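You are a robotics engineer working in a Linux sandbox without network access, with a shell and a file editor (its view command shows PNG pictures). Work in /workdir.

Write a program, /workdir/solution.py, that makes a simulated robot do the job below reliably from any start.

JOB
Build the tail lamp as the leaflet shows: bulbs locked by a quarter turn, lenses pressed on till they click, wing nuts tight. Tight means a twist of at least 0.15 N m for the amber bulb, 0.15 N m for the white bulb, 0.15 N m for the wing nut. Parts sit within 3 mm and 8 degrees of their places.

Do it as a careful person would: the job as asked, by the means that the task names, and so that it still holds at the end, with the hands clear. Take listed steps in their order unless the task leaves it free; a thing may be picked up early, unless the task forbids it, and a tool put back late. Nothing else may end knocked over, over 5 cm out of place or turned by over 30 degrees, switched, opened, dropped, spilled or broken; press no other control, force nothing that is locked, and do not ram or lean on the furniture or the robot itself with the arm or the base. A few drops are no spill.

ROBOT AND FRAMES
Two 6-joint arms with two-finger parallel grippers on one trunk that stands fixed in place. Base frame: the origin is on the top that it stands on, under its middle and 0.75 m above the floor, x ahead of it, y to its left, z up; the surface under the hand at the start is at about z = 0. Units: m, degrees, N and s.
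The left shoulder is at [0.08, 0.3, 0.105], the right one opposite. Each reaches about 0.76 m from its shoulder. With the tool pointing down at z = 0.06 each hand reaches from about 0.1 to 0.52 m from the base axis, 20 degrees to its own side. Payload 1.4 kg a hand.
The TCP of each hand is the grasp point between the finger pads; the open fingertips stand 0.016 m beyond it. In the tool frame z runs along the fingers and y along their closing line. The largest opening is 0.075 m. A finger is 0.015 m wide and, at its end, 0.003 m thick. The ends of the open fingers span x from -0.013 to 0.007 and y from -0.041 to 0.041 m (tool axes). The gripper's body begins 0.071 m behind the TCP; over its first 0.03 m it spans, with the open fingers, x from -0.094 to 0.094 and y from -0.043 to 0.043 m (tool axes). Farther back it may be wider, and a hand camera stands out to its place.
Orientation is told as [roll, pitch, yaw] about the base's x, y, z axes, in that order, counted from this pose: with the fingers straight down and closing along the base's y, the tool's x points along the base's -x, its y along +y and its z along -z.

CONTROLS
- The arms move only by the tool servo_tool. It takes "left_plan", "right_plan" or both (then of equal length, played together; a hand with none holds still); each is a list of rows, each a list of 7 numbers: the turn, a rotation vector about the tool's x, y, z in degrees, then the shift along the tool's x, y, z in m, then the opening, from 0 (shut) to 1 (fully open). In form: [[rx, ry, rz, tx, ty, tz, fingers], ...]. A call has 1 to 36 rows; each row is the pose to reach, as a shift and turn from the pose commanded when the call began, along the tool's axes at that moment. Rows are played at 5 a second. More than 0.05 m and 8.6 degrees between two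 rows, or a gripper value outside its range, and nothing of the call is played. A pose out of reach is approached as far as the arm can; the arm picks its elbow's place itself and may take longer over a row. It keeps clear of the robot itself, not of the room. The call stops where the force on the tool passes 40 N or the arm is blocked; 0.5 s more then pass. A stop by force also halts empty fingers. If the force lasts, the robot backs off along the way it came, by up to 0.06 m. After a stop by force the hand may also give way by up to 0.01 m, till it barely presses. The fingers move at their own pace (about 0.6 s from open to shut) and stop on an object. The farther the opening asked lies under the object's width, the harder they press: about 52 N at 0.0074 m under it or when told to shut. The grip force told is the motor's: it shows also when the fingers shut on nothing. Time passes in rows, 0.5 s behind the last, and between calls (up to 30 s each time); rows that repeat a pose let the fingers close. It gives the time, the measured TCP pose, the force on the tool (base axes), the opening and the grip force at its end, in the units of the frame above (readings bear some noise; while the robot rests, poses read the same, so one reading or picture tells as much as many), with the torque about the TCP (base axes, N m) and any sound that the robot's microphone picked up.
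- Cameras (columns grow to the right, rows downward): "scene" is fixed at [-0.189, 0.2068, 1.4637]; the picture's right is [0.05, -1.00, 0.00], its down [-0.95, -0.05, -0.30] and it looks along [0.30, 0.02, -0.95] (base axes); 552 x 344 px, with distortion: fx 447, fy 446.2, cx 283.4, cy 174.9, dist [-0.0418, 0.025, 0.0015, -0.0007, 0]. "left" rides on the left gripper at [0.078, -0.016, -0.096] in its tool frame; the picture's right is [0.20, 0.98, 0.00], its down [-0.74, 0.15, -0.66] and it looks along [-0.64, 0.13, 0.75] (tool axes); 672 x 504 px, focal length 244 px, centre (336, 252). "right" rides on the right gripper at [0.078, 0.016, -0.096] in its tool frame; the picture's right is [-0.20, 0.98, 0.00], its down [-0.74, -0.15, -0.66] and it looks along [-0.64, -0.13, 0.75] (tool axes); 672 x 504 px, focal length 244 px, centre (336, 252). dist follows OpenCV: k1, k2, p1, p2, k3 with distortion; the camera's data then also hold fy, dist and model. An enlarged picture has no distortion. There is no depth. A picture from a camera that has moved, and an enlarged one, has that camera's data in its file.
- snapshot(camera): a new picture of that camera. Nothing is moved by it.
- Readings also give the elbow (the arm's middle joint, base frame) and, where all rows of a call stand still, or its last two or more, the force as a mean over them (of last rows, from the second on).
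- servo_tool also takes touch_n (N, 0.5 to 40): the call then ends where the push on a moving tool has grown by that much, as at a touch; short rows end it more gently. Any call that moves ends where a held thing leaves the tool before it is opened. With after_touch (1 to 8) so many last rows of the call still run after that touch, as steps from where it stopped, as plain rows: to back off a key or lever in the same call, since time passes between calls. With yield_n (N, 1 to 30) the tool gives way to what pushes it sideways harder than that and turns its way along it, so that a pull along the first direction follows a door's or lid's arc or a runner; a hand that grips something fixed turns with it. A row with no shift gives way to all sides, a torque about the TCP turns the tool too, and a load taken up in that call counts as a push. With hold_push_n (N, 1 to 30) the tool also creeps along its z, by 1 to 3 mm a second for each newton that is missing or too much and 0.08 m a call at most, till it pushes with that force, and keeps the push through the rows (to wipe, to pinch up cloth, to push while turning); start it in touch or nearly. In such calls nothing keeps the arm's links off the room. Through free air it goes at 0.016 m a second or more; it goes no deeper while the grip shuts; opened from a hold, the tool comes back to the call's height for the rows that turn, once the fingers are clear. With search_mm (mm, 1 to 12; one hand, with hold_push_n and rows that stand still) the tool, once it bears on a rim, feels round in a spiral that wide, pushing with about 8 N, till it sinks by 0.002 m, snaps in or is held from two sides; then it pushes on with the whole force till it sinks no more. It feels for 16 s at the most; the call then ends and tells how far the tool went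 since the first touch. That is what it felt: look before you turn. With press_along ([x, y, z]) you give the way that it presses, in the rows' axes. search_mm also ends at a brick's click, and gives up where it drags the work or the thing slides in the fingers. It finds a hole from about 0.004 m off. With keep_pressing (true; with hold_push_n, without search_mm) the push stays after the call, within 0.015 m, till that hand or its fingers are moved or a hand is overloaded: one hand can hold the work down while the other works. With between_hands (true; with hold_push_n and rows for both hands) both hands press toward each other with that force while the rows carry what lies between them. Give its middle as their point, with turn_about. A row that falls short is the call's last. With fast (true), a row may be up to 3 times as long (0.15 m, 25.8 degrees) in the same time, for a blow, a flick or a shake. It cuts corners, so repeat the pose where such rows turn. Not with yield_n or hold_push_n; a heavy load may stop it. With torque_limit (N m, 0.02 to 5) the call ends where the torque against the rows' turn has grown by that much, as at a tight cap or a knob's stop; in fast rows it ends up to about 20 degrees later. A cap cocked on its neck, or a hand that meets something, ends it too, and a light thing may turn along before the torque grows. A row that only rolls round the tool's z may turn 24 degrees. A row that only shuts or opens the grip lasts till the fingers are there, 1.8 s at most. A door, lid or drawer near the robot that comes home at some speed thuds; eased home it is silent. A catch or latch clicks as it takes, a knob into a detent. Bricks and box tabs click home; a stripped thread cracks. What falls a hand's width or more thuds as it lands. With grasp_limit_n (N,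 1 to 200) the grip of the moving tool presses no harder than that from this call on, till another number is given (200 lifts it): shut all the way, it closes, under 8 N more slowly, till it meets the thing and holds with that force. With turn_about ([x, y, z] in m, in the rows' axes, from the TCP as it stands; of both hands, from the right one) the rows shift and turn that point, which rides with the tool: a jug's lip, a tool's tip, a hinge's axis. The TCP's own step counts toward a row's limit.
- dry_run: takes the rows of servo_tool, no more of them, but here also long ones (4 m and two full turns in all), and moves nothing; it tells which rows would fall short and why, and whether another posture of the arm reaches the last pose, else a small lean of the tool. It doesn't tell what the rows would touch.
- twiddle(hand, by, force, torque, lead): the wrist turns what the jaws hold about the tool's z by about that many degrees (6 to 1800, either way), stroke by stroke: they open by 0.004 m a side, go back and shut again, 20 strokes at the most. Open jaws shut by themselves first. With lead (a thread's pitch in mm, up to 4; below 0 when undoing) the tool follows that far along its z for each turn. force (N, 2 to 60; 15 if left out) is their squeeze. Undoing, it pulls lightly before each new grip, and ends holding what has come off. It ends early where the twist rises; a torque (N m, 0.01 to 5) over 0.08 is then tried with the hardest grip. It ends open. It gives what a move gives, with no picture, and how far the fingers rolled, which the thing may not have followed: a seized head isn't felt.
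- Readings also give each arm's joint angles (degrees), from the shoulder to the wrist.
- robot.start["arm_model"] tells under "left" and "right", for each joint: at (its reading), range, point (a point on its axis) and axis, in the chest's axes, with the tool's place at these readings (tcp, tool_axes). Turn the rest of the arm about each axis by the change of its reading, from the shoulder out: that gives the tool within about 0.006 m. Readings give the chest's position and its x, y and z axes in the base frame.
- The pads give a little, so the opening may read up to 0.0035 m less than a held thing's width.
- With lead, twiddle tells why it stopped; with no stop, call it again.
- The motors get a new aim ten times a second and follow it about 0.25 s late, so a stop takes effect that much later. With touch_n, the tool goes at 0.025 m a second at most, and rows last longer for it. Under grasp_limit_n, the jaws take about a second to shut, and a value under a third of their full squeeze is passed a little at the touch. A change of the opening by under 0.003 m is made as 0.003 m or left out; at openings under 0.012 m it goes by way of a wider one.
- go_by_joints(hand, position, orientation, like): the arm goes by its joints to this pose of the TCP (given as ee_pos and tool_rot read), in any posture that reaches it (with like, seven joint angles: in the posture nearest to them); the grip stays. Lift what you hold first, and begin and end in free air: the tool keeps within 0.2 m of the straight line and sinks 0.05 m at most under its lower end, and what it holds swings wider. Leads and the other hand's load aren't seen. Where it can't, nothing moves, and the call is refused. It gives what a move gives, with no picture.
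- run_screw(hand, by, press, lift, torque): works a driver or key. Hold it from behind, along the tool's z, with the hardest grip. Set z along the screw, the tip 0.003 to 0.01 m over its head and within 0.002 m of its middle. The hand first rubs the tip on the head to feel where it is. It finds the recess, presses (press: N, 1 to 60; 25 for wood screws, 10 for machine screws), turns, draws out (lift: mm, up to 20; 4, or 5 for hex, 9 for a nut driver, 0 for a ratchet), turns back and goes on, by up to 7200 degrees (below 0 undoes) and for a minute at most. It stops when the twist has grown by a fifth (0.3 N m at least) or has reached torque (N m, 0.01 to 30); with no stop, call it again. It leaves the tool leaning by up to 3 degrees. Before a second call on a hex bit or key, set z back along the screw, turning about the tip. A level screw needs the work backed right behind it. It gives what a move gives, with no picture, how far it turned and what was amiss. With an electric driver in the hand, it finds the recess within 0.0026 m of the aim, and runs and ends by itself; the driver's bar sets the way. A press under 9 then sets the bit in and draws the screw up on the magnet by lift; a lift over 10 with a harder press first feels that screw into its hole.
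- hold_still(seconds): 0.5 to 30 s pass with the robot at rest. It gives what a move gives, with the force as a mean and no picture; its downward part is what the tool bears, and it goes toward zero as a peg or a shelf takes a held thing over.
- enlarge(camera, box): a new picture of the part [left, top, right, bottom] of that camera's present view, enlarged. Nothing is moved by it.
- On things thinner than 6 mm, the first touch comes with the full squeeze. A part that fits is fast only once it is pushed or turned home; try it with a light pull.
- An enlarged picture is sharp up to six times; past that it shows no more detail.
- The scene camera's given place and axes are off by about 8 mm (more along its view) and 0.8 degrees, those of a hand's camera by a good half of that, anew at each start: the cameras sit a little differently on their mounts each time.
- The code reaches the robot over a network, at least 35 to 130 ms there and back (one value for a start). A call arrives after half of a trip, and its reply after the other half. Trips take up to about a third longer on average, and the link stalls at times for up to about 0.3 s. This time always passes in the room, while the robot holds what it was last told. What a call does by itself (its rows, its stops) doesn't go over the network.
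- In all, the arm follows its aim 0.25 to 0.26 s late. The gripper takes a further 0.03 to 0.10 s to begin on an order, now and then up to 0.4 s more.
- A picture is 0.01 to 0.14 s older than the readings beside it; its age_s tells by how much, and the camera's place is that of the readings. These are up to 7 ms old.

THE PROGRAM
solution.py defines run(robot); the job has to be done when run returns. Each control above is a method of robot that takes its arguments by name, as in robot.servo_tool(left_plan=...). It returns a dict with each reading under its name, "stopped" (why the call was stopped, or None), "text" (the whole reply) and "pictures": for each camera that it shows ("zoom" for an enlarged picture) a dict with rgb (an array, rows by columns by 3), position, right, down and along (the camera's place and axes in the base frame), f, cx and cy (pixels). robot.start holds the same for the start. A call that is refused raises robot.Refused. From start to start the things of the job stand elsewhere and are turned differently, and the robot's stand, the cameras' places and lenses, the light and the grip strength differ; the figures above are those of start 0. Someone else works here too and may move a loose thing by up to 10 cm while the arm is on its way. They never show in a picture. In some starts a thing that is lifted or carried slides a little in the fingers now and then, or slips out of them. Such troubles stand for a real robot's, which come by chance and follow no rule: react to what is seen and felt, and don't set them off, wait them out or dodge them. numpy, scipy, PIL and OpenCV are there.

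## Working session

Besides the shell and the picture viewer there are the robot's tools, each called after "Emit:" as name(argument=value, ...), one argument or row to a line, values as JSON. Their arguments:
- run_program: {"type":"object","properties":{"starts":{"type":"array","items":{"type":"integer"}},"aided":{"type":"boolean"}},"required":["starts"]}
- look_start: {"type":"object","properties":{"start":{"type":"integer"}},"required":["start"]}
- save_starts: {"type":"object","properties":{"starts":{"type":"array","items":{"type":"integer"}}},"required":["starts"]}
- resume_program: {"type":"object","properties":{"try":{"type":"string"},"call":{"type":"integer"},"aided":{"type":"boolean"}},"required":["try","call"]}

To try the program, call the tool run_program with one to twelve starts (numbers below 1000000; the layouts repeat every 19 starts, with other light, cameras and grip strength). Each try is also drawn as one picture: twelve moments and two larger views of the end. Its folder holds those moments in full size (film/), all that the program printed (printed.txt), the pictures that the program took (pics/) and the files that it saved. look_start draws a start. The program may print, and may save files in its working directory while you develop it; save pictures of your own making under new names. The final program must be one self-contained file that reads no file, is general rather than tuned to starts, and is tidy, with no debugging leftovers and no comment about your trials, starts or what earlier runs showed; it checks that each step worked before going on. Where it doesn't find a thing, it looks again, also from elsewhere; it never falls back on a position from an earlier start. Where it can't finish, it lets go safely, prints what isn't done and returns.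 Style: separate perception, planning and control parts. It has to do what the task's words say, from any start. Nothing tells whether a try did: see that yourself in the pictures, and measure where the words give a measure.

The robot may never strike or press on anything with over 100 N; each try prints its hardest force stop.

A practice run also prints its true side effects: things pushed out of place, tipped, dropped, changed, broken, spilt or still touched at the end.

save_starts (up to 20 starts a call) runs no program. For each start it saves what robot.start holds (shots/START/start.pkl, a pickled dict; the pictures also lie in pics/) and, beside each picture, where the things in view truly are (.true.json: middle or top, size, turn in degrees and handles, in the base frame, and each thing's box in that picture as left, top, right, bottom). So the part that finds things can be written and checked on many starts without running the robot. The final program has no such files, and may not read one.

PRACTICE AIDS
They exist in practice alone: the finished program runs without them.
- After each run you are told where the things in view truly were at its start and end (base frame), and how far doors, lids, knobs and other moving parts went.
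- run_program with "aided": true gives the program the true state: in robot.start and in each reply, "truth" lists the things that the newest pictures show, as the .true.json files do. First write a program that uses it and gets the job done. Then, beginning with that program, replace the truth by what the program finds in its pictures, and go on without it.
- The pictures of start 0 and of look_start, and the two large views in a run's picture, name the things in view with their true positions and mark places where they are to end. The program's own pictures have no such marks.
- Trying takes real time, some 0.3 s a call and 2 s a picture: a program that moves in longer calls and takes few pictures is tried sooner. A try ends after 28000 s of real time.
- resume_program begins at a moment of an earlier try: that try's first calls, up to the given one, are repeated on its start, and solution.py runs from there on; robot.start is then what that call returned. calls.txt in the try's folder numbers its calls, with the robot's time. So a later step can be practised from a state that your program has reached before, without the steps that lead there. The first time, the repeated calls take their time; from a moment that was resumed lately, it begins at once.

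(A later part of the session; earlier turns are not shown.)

```bash
cd /workdir && cat src/c_solids.py src/e_outline.py src/g_eyes.py
```

```text
# ======================================================================================
# Solids: convex pieces for the pictures, blocks and balls for keeping clear
# ======================================================================================

COLOURS = {
    "table": (125, 160, 125), "wood": (175, 130, 85), "dark": (72, 66, 66), "brass": (125, 100, 40),
    "yellow": (235, 190, 50), "white": (230, 225, 210), "amber": (230, 125, 25), "red": (160, 25, 25),
    "rubber": (175, 172, 165), "steel": (190, 185, 175), "finger": (58, 56, 54), "paper": (235, 222, 200),
    "frosted": (160, 180, 155), "unknown": (128, 128, 128),
}
MATERIAL = {name: index for index, name in enumerate(COLOURS)}
VARIED = [MATERIAL[name] for name in ("brass", "steel", "paper", "unknown")]


class Solid:
    """The convex hull of some points. Only the outlines of traced solids are sought in pictures."""

    def __init__(self, points, material, traced=True):
        hull = ConvexHull(points)
        self.points = np.asarray(points, float)
        self.planes = np.unique(np.round(hull.equations, 6), axis=0).astype(np.float32)
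        self.centre = (self.points.min(0) + self.points.max(0)) / 2
        self.radius = norm(self.points - self.centre).max()
        self.material, self.traced = MATERIAL[material], traced

    def depth_along(self, origin, rays):
        """Where each ray enters the solid, in lengths of the ray; infinite for a miss."""
        height = self.planes[:, :3] @ origin + self.planes[:, 3]
        slope = rays @ self.planes[:, :3].T
        at = -height / np.where(np.abs(slope) < 1e-9, 1e-9, slope)
        enter = np.where(slope <= -1e-9, at, -np.inf).max(1)
        leave = np.where(slope > -1e-9, at, np.inf).min(1)
        return np.where((enter < leave) & (enter > 0), enter, np.inf)


class Rim:
    """A round edge of a shiny part. It hides nothing, and shows where its face (outward, upward) is toward the eye."""

    radius, material, traced = 0.0, MATERIAL["steel"], True

    def __init__(self, radius, height, face=(0, 1), y=0.0):
        self.points = lathe([(radius, height)], y=y, sides=48)
        self.centre = self.points.mean(0)
        self.faces = face[0] * unit(self.points - self.centre) + face[1] * EZ


def prism(outline, low, high):
    return np.array([(x, y, z) for z in (low, high) for x, y in outline])


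def slab(half_x, half_y, low, high, x=0.0, y=0.0, corner=0.0):
    turns = np.array([0, 30, 60, 90] if corner else [0]) * DEG
    return prism([(x + i * (half_x - corner + corner * np.cos(a)), y + j * (half_y - corner + corner * np.sin(a)))
                  for i in (-1, 1) for j in (-1, 1) for a in turns], low, high)


def bevelled(half_x, half_y, low, high, bevel=MM):
    return np.vstack([slab(half_x, half_y - bevel, low + bevel, high - bevel),
                      slab(half_x - bevel, half_y, low + bevel, high - bevel),
                      slab(half_x - bevel, half_y - bevel, low, high)])


def lathe(profile, x=0.0, y=0.0, sides=24):
    """Rings of (radius, height) round an upright axis."""
    turns = np.arange(sides) * 2 * np.pi / sides
    ring = np.c_[np.cos(turns), np.sin(turns)] * (1 + (np.pi / sides) ** 2 / 3)
    return np.vstack([np.c_[ring * radius + (x, y), np.full(sides, z)] for radius, z in profile])


def frame_along(start, end):
    """A pose at start whose z points to end."""
    z = unit(np.subtract(end, start, dtype=float))
    x = unit(np.cross(EY if abs(z[1]) < 0.9 else EZ, z))
    return pose(start, np.c_[x, np.cross(z, x), z])


def rod(start, end, radius):
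    length = norm(np.subtract(end, start))
    return apply(frame_along(start, end), lathe([(radius, 0), (radius, length)], sides=10))


@dataclass
class Block:
    """A box whose upright edges may be rounded, as far as to a cylinder."""
    pose: np.ndarray
    half: tuple
    corner: float = 0.0

    def placed(self, T):
        return Block(T @ self.pose, self.half, self.corner)

    def solid(self):
        return Solid(apply(self.pose, slab(*self.half[:2], -self.half[2], self.half[2], corner=0.99 * self.corner)),
                     "unknown")

    def distance(self, points):
        beyond = np.abs((points - self.pose[:3, 3]) @ self.pose[:3, :3]) - self.half
        x, y = beyond[..., 0] + self.corner, beyond[..., 1] + self.corner
        aside = np.hypot(np.maximum(x, 0), np.maximum(y, 0)) + np.minimum(np.maximum(x, y), 0) - self.corner
        above = beyond[..., 2]
        return np.hypot(np.maximum(aside, 0), np.maximum(above, 0)) + np.minimum(np.maximum(aside, above), 0)


class Patch:
    """Cells of a grid on the table on which something of a certain height stands."""

    def __init__(self, cells, low, cell, height):
        self.aside, self.low, self.cell, self.height = distance_transform_edt(~cells, cell) - cell / 2, low, cell, height
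        self.pose, self.half = np.eye(4), (10.0, 10.0, height)

    def distance(self, points):
        at = np.clip(np.round((points[..., :2] - self.low) / self.cell).astype(int), 0, np.array(self.aside.shape) - 1)
        return np.hypot(np.maximum(self.aside[at[..., 0], at[..., 1]], 0), np.maximum(points[..., 2] - self.height, 0))


def block(half_x, half_y, low, high, x=0.0, y=0.0, corner=0.0):
    return Block(pose((x, y, (low + high) / 2)), (half_x, half_y, (high - low) / 2), corner)


def post(radius, low, high, x=0.0, y=0.0):
    return block(radius, radius, low, high, x, y, radius)


def beam(start, end, radius):
    half = norm(np.subtract(end, start)) / 2
    return Block(frame_along(start, end) @ pose(EZ * half), (radius, radius, half + radius / 2), radius)


def beads(start, end, radius, pitch):
    """Balls (x, y, z, radius) in a row."""
    count = int(np.ceil(norm(np.subtract(end, start)) / pitch)) + 1
    return np.c_[np.linspace(start, end, count), np.full(count, radius)]


# ======================================================================================
# Perception: fitting the outlines of solids to pictures
# ======================================================================================

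def shade(rgb):
    """Colour measures whose differences hardly depend on exposure or colour cast."""
    log = np.log(np.asarray(rgb, np.float32) + 12)
    return np.stack([2 * (log[..., 0] - log[..., 1]), log[..., 2] - log[..., 1], 0.35 * log[..., 1]], -1)


SHADES = shade(list(COLOURS.values()))
MODEL_ERROR = 0.05 * MM


class View:
    """A picture, the pose of its camera (x right, y down, z along) and the gripper's solids in it."""

    def __init__(self, picture, camera, gripper=()):
        self.rgb = np.asarray(picture["rgb"], np.uint8)
        self.focal = picture["f"]
        self.centre = np.array([picture["cx"], picture["cy"]], float) - 0.5
        self.size = np.array(self.rgb.shape[1::-1])
        self.pose = camera
        self.gripper = gripper

    def project(self, points):
        """Pixels and depths of points."""
        local = (points - self.pose[:3, 3]) @ self.pose[:3, :3]
        return local[..., :2] / np.maximum(local[..., 2:], 0.005) * self.focal + self.centre, local[..., 2]

    def rays(self, pixels):
        """Directions of pixels, scaled to a depth of one."""
        slope = (np.asarray(pixels, float) - self.centre) / self.focal
        return slope @ self.pose[:3, :2].T + self.pose[:3, 2]

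    def on_level(self, pixels, height=0.0):
        rays = self.rays(pixels)
        return self.pose[:3, 3] + rays * ((height - self.pose[2, 3]) / np.minimum(rays[..., 2:], -1e-3))

    def contains(self, pixels, margin=0):
        return ((pixels >= margin) & (pixels <= self.size - 1 - margin)).all(-1)

    def near_things(self):
        return [(self.pose @ T, solids) for T, solids in self.gripper]

    def cast(self, pixels, scene):
        """Depth, material and place in the scene's list of what each pixel shows first."""
        rays, origin = self.rays(pixels), self.pose[:3, 3]
        down = rays[:, 2] < -0.05
        depth = np.where(down, -origin[2] / np.minimum(rays[:, 2], -0.05), 10.0)
        material = np.where(down, MATERIAL["table"], MATERIAL["unknown"])
        owner = np.full(len(rays), -1)
        square = (rays * rays).sum(1)
        for index, (T, solids) in enumerate(scene):
            start, local = (origin - T[:3, 3]) @ T[:3, :3], rays @ T[:3, :3]
            for solid in solids:
                to = solid.centre - start
                near = np.flatnonzero(to @ to - (local @ to) ** 2 / square < solid.radius ** 2)
                if len(near):
                    found = solid.depth_along(start, local[near])
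                    first = found < depth[near] + (owner[near] < 0) * 0.02
                    hit = near[first]
                    depth[hit], material[hit], owner[hit] = found[first], solid.material, index
        return depth, material, owner

    def paint(self, image, T, solid, value, grow):
        """Writes a value into the pixels that a solid covers, and some more round them."""
        points = apply(T, solid.points)
        depth = self.project(points)[1] - 0.015
        front, behind = depth > 0, depth <= 0
        if front.any():
            share = depth[front, None] / (depth[front, None] - depth[behind])
            cuts = points[front, None] + share[..., None] * (points[behind] - points[front, None])
            pixels = self.project(np.vstack([points[front], cuts.reshape(-1, 3)]))[0]
            hull = np.round(cv2.convexHull(pixels.astype(np.float32))).astype(np.int32)
            cv2.fillConvexPoly(image, hull, value)
            cv2.polylines(image, [hull], True, value, 2 * grow - 1)

    def cover(self, scene, grow):
        mask = np.zeros(self.rgb.shape[:2], np.uint8)
        for T, solids in scene:
            for solid in solids:
                self.paint(mask, T, solid, 1, grow)
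        return mask > 0

    def sample(self, pixels):
        at = np.float32(pixels)
        return np.float32(cv2.remap(self.rgb, at[..., 0], at[..., 1], cv2.INTER_LINEAR, borderMode=cv2.BORDER_REPLICATE))


class Outline:
    """Points on the visible outline of a body, with the change of colour expected across each."""

    MARGIN = 1.5

    def __init__(self, view, T, solids, scene, spacing):
        self.view = view
        pieces = [self.round_solid(view, T, solid, index, spacing) for index, solid in enumerate(solids)
                  if solid.traced]
        table = np.vstack([np.zeros((0, 13))] + pieces)
        table = table[view.contains(table[:, 3:5], 4)]
        everything = [(T, solids)] + list(scene) + view.near_things()
        across = self.MARGIN * table[:, 5:7]
        depth, material, owner = (found.reshape(2, -1) for found in view.cast(
            np.vstack([table[:, 3:5] - across, table[:, 3:5] + across]), everything))
        contrast = SHADES[material[1]] - SHADES[material[0]]
        rim = np.array([isinstance(solid, Rim) for solid in solids])[table[:, 9].astype(int)]
        silhouette = ((owner[0] == 0) & (material[0] == table[:, 8]) & (depth[0] > table[:, 7] - 0.012)
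                      & (depth[1] > table[:, 7] + np.where(owner[1] == 0, 0.0025, -0.004))
                      & ((norm(contrast) > 0.15) | np.isin(material[1], VARIED)))
        unhidden = ((owner == 0) & np.isin(material, VARIED)) | (depth > table[:, 7] - 0.004)
        keep = np.where(rim, unhidden.all(0), silhouette)
        table, contrast = table[keep], contrast[keep]
        self.points, self.pixels, self.normals, self.depths = table[:, :3], table[:, 3:5], table[:, 5:7], table[:, 7]
        self.solid, self.corners, self.share = table[:, 9].astype(int), table[:, 10:12].astype(int), table[:, 12]
        self.change = (contrast / np.maximum(norm(contrast), 0.15)[:, None] ** 2).astype(np.float32)
        self.varied = (rim | np.isin(material, VARIED).any(0))[keep]

    @staticmethod
    def round_solid(view, T, solid, index, spacing):
        points = apply(T, solid.points)
        pixels, depth = view.project(points)
        if depth.min() < 0.01 or (pixels.max(0) < 0).any() or (pixels.min(0) > view.size).any():
            return np.zeros((0, 13))
        start = cv2.convexHull(pixels.astype(np.float32), returnPoints=False)[:, 0]
        end = np.roll(start, -1)
        edge = pixels[end] - pixels[start]
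        length = np.maximum(norm(edge), 1e-6)
        run = np.r_[0, np.cumsum(length)]
        along = np.arange(spacing / 2, run[-1], spacing)
        on = np.searchsorted(run, along) - 1
        if isinstance(solid, Rim):
            shown = ((solid.faces @ T[:3, :3].T * unit(view.pose[:3, 3] - points)).sum(1) > 0.05)[start[on]]
            along, on = along[shown], on[shown]
        a, b, share = start[on], end[on], (along - run[on]) / length[on]
        at = pixels[a] + share[:, None] * edge[on]
        share = share * depth[a] / (share * depth[a] + (1 - share) * depth[b])
        return np.c_[points[a] + share[:, None] * (points[b] - points[a]), at,
                     edge[on][:, ::-1] * (1, -1) / length[on, None], depth[a] + share * (depth[b] - depth[a]),
                     np.tile((solid.material, index), (len(on), 1)), a, b, share]

    def pull(self):
        """Pixels that each point moves outward per metre that it is shifted along x, y and z."""
        view = self.view
        inward = -(self.normals * (self.pixels - view.centre)).sum(1) / view.focal
        return np.c_[self.normals, inward] @ view.pose[:3, :3].T * (view.focal / self.depths)[:, None]

    def jacobian(self, pivot):
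        pull = self.pull()
        return np.c_[np.cross(self.points - pivot, pull), pull]

    def profiles(self, reach):
        """Across each point: how well the colour changes as expected, and how sharp an edge there is.

        Beside metal, print or something unknown, any edge will do.
        """
        width = 2 * reach + 1
        steps = np.arange(-reach - 2, reach + 3)
        pixels = self.pixels[:, None] + steps[None, :, None] * self.normals[:, None]
        along = 1.5 * self.normals[:, None, ::-1] * (1, -1)
        rgb = sum(self.view.sample(pixels + k * along) for k in (-1, 0, 1)) / 3

        def rise(values):
            return (values[:, 3:3 + width] - values[:, 1:1 + width] + values[:, 4:] - values[:, :width]) / 2

        match = np.where(self.varied[:, None], (norm(rise(np.log(rgb + 12))) - 0.06) / 0.4,
                         rise(np.einsum("nsc,nc->ns", shade(rgb), self.change)))
        return np.clip(match, 0, 1), norm(rgb[:, 3:3 + width] - rgb[:, 1:1 + width])

    def edges(self, reach):
        """How far outside each point the picture has its edge, and how far that edge can be trusted."""
        match, sharp = self.profiles(reach)
        steps, rows = np.arange(-reach, reach + 1), np.arange(len(match))
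        best = np.clip((match * np.sqrt(sharp) * np.exp(-0.5 * (steps / reach) ** 2)).argmax(1), 2, 2 * reach - 2)
        best += np.stack([sharp[rows, best + k] for k in (-1, 0, 1)], 1).argmax(1) - 1
        before, peak, after = (sharp[rows, best + k] for k in (-1, 0, 1))
        between = np.clip(0.5 * (before - after) / np.minimum(before - 2 * peak + after, -1e-3), -1, 1)
        found = match[rows, best]
        return steps[best] + between, np.clip(2.5 * found, 0, 1) * (found > 0.15)


@dataclass
class Fit:
    """A fitted pose, the step that led to it and what the pictures tell about that step."""
    pose: np.ndarray
    step: np.ndarray
    information: np.ndarray = field(default_factory=lambda: np.zeros((6, 6)))
    count: int = 0
    score: float = 0.0


def coarse_shift(match, jacobian, reach, spread, random):
    """The parameters that lay the outline on most matching edges, by a narrowing random search."""
    mean, covariance = np.zeros(jacobian.shape[1]), np.eye(jacobian.shape[1]) * spread ** 2
    rows = np.arange(len(match))
    for draws, blur in ((1200, 4), (300, 3), (300, 2), (300, 1.5), (300, 1), (300, 1)):
        soft = cv2.GaussianBlur(match, (0, 0), sigmaX=blur * reach / 30 + 0.3, sigmaY=1e-3)
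        soft = np.pad(soft, ((0, 0), (1, 1)))
        trials = random.multivariate_normal(mean, covariance, draws)
        trials[0] = mean
        at = np.clip(np.round(trials @ jacobian.T).astype(int) + reach + 1, 0, 2 * reach + 2)
        best = trials[np.argsort(-soft[rows, at].sum(1))[:25]]
        mean, covariance = best.mean(0), np.atleast_2d(np.cov(best.T)) * 1.5 + np.eye(len(mean)) * spread ** 2 * 1e-4
    return best[0]


def freedom(turn, shift, axes=np.eye(3)):
    """The steps (6 x n) that a fit may take: how far it may turn about and shift along the given axes."""
    sizes = np.r_[np.broadcast_to(turn, 3), np.broadcast_to(shift, 3)]
    return (np.kron(np.eye(2), axes) * sizes)[:, sizes > 0]


def fit_outline(views, T, solids, scene, steps, pivot=None, reaches=None, tries=3):
    """Moves a body from the pose T, within the given steps about the pivot, till its outline fits the views."""
    best = None
    for seed in range(tries):
        fit = fit_once(views, T, solids, scene, steps, pivot, reaches, np.random.default_rng(seed))
        best = fit if best is None or fit.score > best.score else best
        if best.score > 0.75:
            break
    return best


def fit_once(views, T, solids, scene, steps, pivot, reaches, random):
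    pivot = T[:3, 3] if pivot is None else pivot
    x = np.zeros(steps.shape[1])

    def moved():
        return nudged(pose(pivot), steps @ x) @ pose(-pivot) @ T

    def trace(spacing):
        return [outline for outline in (Outline(view, moved(), solids, scene, spacing) for view in views)
                if len(outline.points)]

    if reaches is None:
        doubt = np.hstack([1] + [norm(outline.jacobian(pivot) @ steps) for outline in trace(12)])
        widest = min(2.5 * np.percentile(doubt, 80), 80)
        reaches = [int(widest / 2 ** k) for k in range(4) if widest / 2 ** k >= 9] + [6, 4, 4]
    for reach in reaches:
        outlines = trace(7 if reach > 8 else 4)
        if sum(len(outline.points) for outline in outlines) < 8:
            return Fit(moved(), steps @ x)
        full = np.vstack([outline.jacobian(pivot + (steps @ x)[3:]) for outline in outlines])
        J = full @ steps
        if reach > 8:
            match = np.vstack([outline.profiles(reach)[0] / (1 + outline.varied[:, None]) for outline in outlines])
            match = match.astype(np.float32)
            x += coarse_shift(match, J, reach, reach / reaches[0], random)
            continue
        offset, trust = np.hstack([outline.edges(reach) for outline in outlines])
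        swell = np.hstack([0.2 + MODEL_ERROR * outline.view.focal / outline.depths for outline in outlines])
        J, full, change = np.c_[J, swell], np.c_[full, swell], np.zeros(len(x) + 1)
        for scale in (2.5, 1.5, 1.0, 1.0):
            weight = trust / (1 + ((offset - J @ change) / scale) ** 2) ** 2 / np.sqrt(1 + len(trust) / 20)
            change = np.linalg.solve((J.T * weight) @ J + np.eye(len(change)), (J.T * weight) @ offset - np.r_[x, 0])
        x += change[:-1]
    good = (trust > 0.3) & (np.abs(offset - J @ change) < 1.5)
    known = (full.T * weight) @ full
    known = known[:6, :6] - np.outer(known[6, :6], known[6, :6]) / (known[6, 6] + 1)
    return Fit(moved(), steps @ x, known, len(good), good.mean())


# ======================================================================================
# Perception: measuring with the hand cameras
# ======================================================================================

class Eyes:
    """Takes pictures and measures the housing and the parts in them."""

    SIZE, FOCAL = np.array([672, 504]), 244.0
    GOOD = 0.45

    def __init__(self, robot, bench, calibration):
        self.robot, self.bench, self.calibration = robot, bench, calibration

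    def view(self, arm, around=None, reach=0.06):
        """A picture; with a point to look at, an enlarged one of what lies within reach of it."""
        mount = self.calibration.mount(arm.side)
        camera = arm.tool @ mount
        local = None if around is None else apply(inv(camera), around)
        if local is None or local[2] < reach:
            picture = self.robot.snapshot(camera=arm.side)["pictures"][arm.side]
        else:
            half = np.clip(reach / local[2] * self.FOCAL * 4 / 3, 57, self.SIZE[0] / 2) * np.array([1, 0.75])
            centre = np.clip(local[:2] / local[2] * self.FOCAL + self.SIZE / 2, half, self.SIZE - half)
            box = np.round(np.r_[centre - half, centre + half]).astype(int).tolist()
            picture = self.robot.enlarge(camera=arm.side, box=box)["pictures"]["zoom"]
        return View(picture, camera, [(inv(mount) @ T, solids) for T, solids in gripper_scene(arm.width)])

    def scene(self, arm, *without):
        if arm.load:
            arm.load.part.pose = arm.tool @ arm.load.pose
        return self.bench.scene(*without)

    def measure_fingertips(self, arm):
        """Finds the camera's mount from the outline of the open fingers."""
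        view = self.view(arm, apply(arm.tool, EZ * 0.004), 0.045)
        view.gripper = []
        tool = arm.tool
        fingers = [Solid(apply(T, solid.points), "finger", solid.traced)
                   for T, solids in gripper_scene(arm.width) for solid in solids]
        fit = fit_outline([view], tool, fingers, self.scene(arm), freedom(0.3 * DEG, 4 * MM), view.pose[:3, 3])
        if fit.score > self.GOOD:
            turn = np.kron(np.eye(2), tool[:3, :3])
            self.calibration.add_fingertips(arm.side, inv(fit.pose) @ view.pose, turn.T @ fit.information @ turn)
        return fit

    def correct(self, arm, view, camera, information):
        """Takes in a measured camera pose: the calibration learns from it and the rest is corrected."""
        view.pose = camera
        self.calibration.add_sighting(arm.side, arm.reading, arm.aim, camera, information)
        arm.correction = camera @ inv(self.calibration.camera(arm.side, arm.reading, arm.aim)[0])

    def anchor(self, arm, view, least=GOOD):
        """Measures the camera against the housing."""
        housing, steps = self.bench.housing, 1.3 * self.calibration.doubt(arm.side, arm.reading, arm.aim)
        fit = fit_outline([view], housing.pose, HOUSING, self.scene(arm, housing), steps, view.pose[:3, 3])
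        if fit.score > least and fit.count * fit.score > 50:
            self.correct(arm, view, inv(fit.pose) @ view.pose, fit.information)
            return fit
        return None

    def fit_part(self, arm, view, part, T, steps, **options):
        return fit_outline([view], T, part.kind.looks(T), self.scene(arm, part), steps, apply(T, part.kind.middle),
                           **options)

    def measure(self, arm, part, shift, turn):
        """Measures a part at rest near where it is thought to be; its height and tilt tell about the camera.

        A nut on its side may have rolled onto a wing, which makes no difference to how it is gripped.
        """
        view, middle = self.view(arm, part.middle, max(0.04, 1.1 * part.kind.reach + 3 * shift)), part.middle
        to_part = lever(middle - view.pose[:3, 3])
        doubt = 1.3 * norm(to_part @ self.calibration.doubt(arm.side, arm.reading, arm.aim))
        lying, own = tilt_of(part.pose) > 30 * DEG, np.eye(6)[:, 2:5]
        steps = freedom((*doubt[:2], turn * (lying or part.kind.folds > 0)), (shift, shift, doubt[5]))
        if lying and part.kind is NUT:
            own = np.c_[own, np.r_[part.pose[:3, 2], 0, 0, 0]]
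            steps = np.c_[steps, 11 * DEG * own[:, 3]]
        fit = self.fit_part(arm, view, part, part.pose, steps)
        if fit.score > self.GOOD:
            seen, part.pose = (nudged(pose(middle), ways @ ways.T @ fit.step) @ pose(-middle) @ part.pose
                               for ways in (own, own[:, :3]))
            shared = fit.information @ own
            known = fit.information - shared @ np.linalg.solve(own.T @ shared + np.eye(own.shape[1]), shared.T)
            self.correct(arm, view, seen @ inv(fit.pose) @ view.pose, to_part.T @ known @ to_part / 2)
        return fit

    def measure_load(self, arm):
        """Measures how the part sits in the fingers: first near where it was gripped, then as if it had slid."""
        load, tool, kind = arm.load, arm.tool, arm.load.part.kind
        view = self.view(arm, apply(tool @ load.pose, kind.middle), max(0.04, 1.2 * kind.reach))
        fits = [self.fit_part(arm, view, load.part, tool @ load.gripped, np.c_[
            freedom((square, turn, square), (shift, 0.3 * MM, shift), tool[:3, :3]), np.r_[0, 0, 0, EZ * slide]])
            for square, turn, shift, slide in (((0.4 + (not kind.folds)) * DEG, 0.7 * DEG, 0.6 * MM, 0.1 * MM),
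                                               ((0.4 + (not kind.folds)) * DEG, 4 * DEG, 1.5 * MM, 3 * MM))]
        slid = int(fits[1].score > max(fits[0].score + 0.15, self.GOOD))
        if fits[slid].score > self.GOOD:
            load.pose = inv(tool) @ fits[slid].pose
        if slid:
            load.gripped = load.pose
        return fits[slid]

    def measure_heading(self, arm, part):
        """Measures how a part on its stud is turned; gives by how much that differs from what was thought."""
        view = self.view(arm, part.middle, 0.04)
        fit = self.fit_part(arm, view, part, part.pose, freedom((0, 0, 9 * DEG), (0.7 * MM, 0.7 * MM, MM)))
        turn = fit.step[2] * (fit.score > self.GOOD)
        part.pose = part.pose @ flat(0, 0, turn)
        return turn

    def inspect(self, arm, part, doubt):
        """The pose of a part in the housing that is within some doubt of where it is thought; None if it is not seen."""
        self.anchor(arm, self.view(arm, np.array((0, 0.6 * part.middle[1], FLOOR)), 0.13))
        view = self.view(arm, part.middle, max(0.04, 1.2 * part.kind.reach))
        turn, headings = doubt / max(part.kind.reach, 0.025), range(0, 180, 15) if part.kind is NUT else [0]
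        steps = freedom((turn, turn, turn * bool(part.kind.folds)), doubt)
        fit = max((self.fit_part(arm, view, part, part.pose @ flat(0, 0, yaw * DEG), steps) for yaw in headings),
                  key=lambda fit: (fit.score - 0.3) * fit.count ** 0.5)
        return fit.pose if fit.score > self.GOOD else None
```

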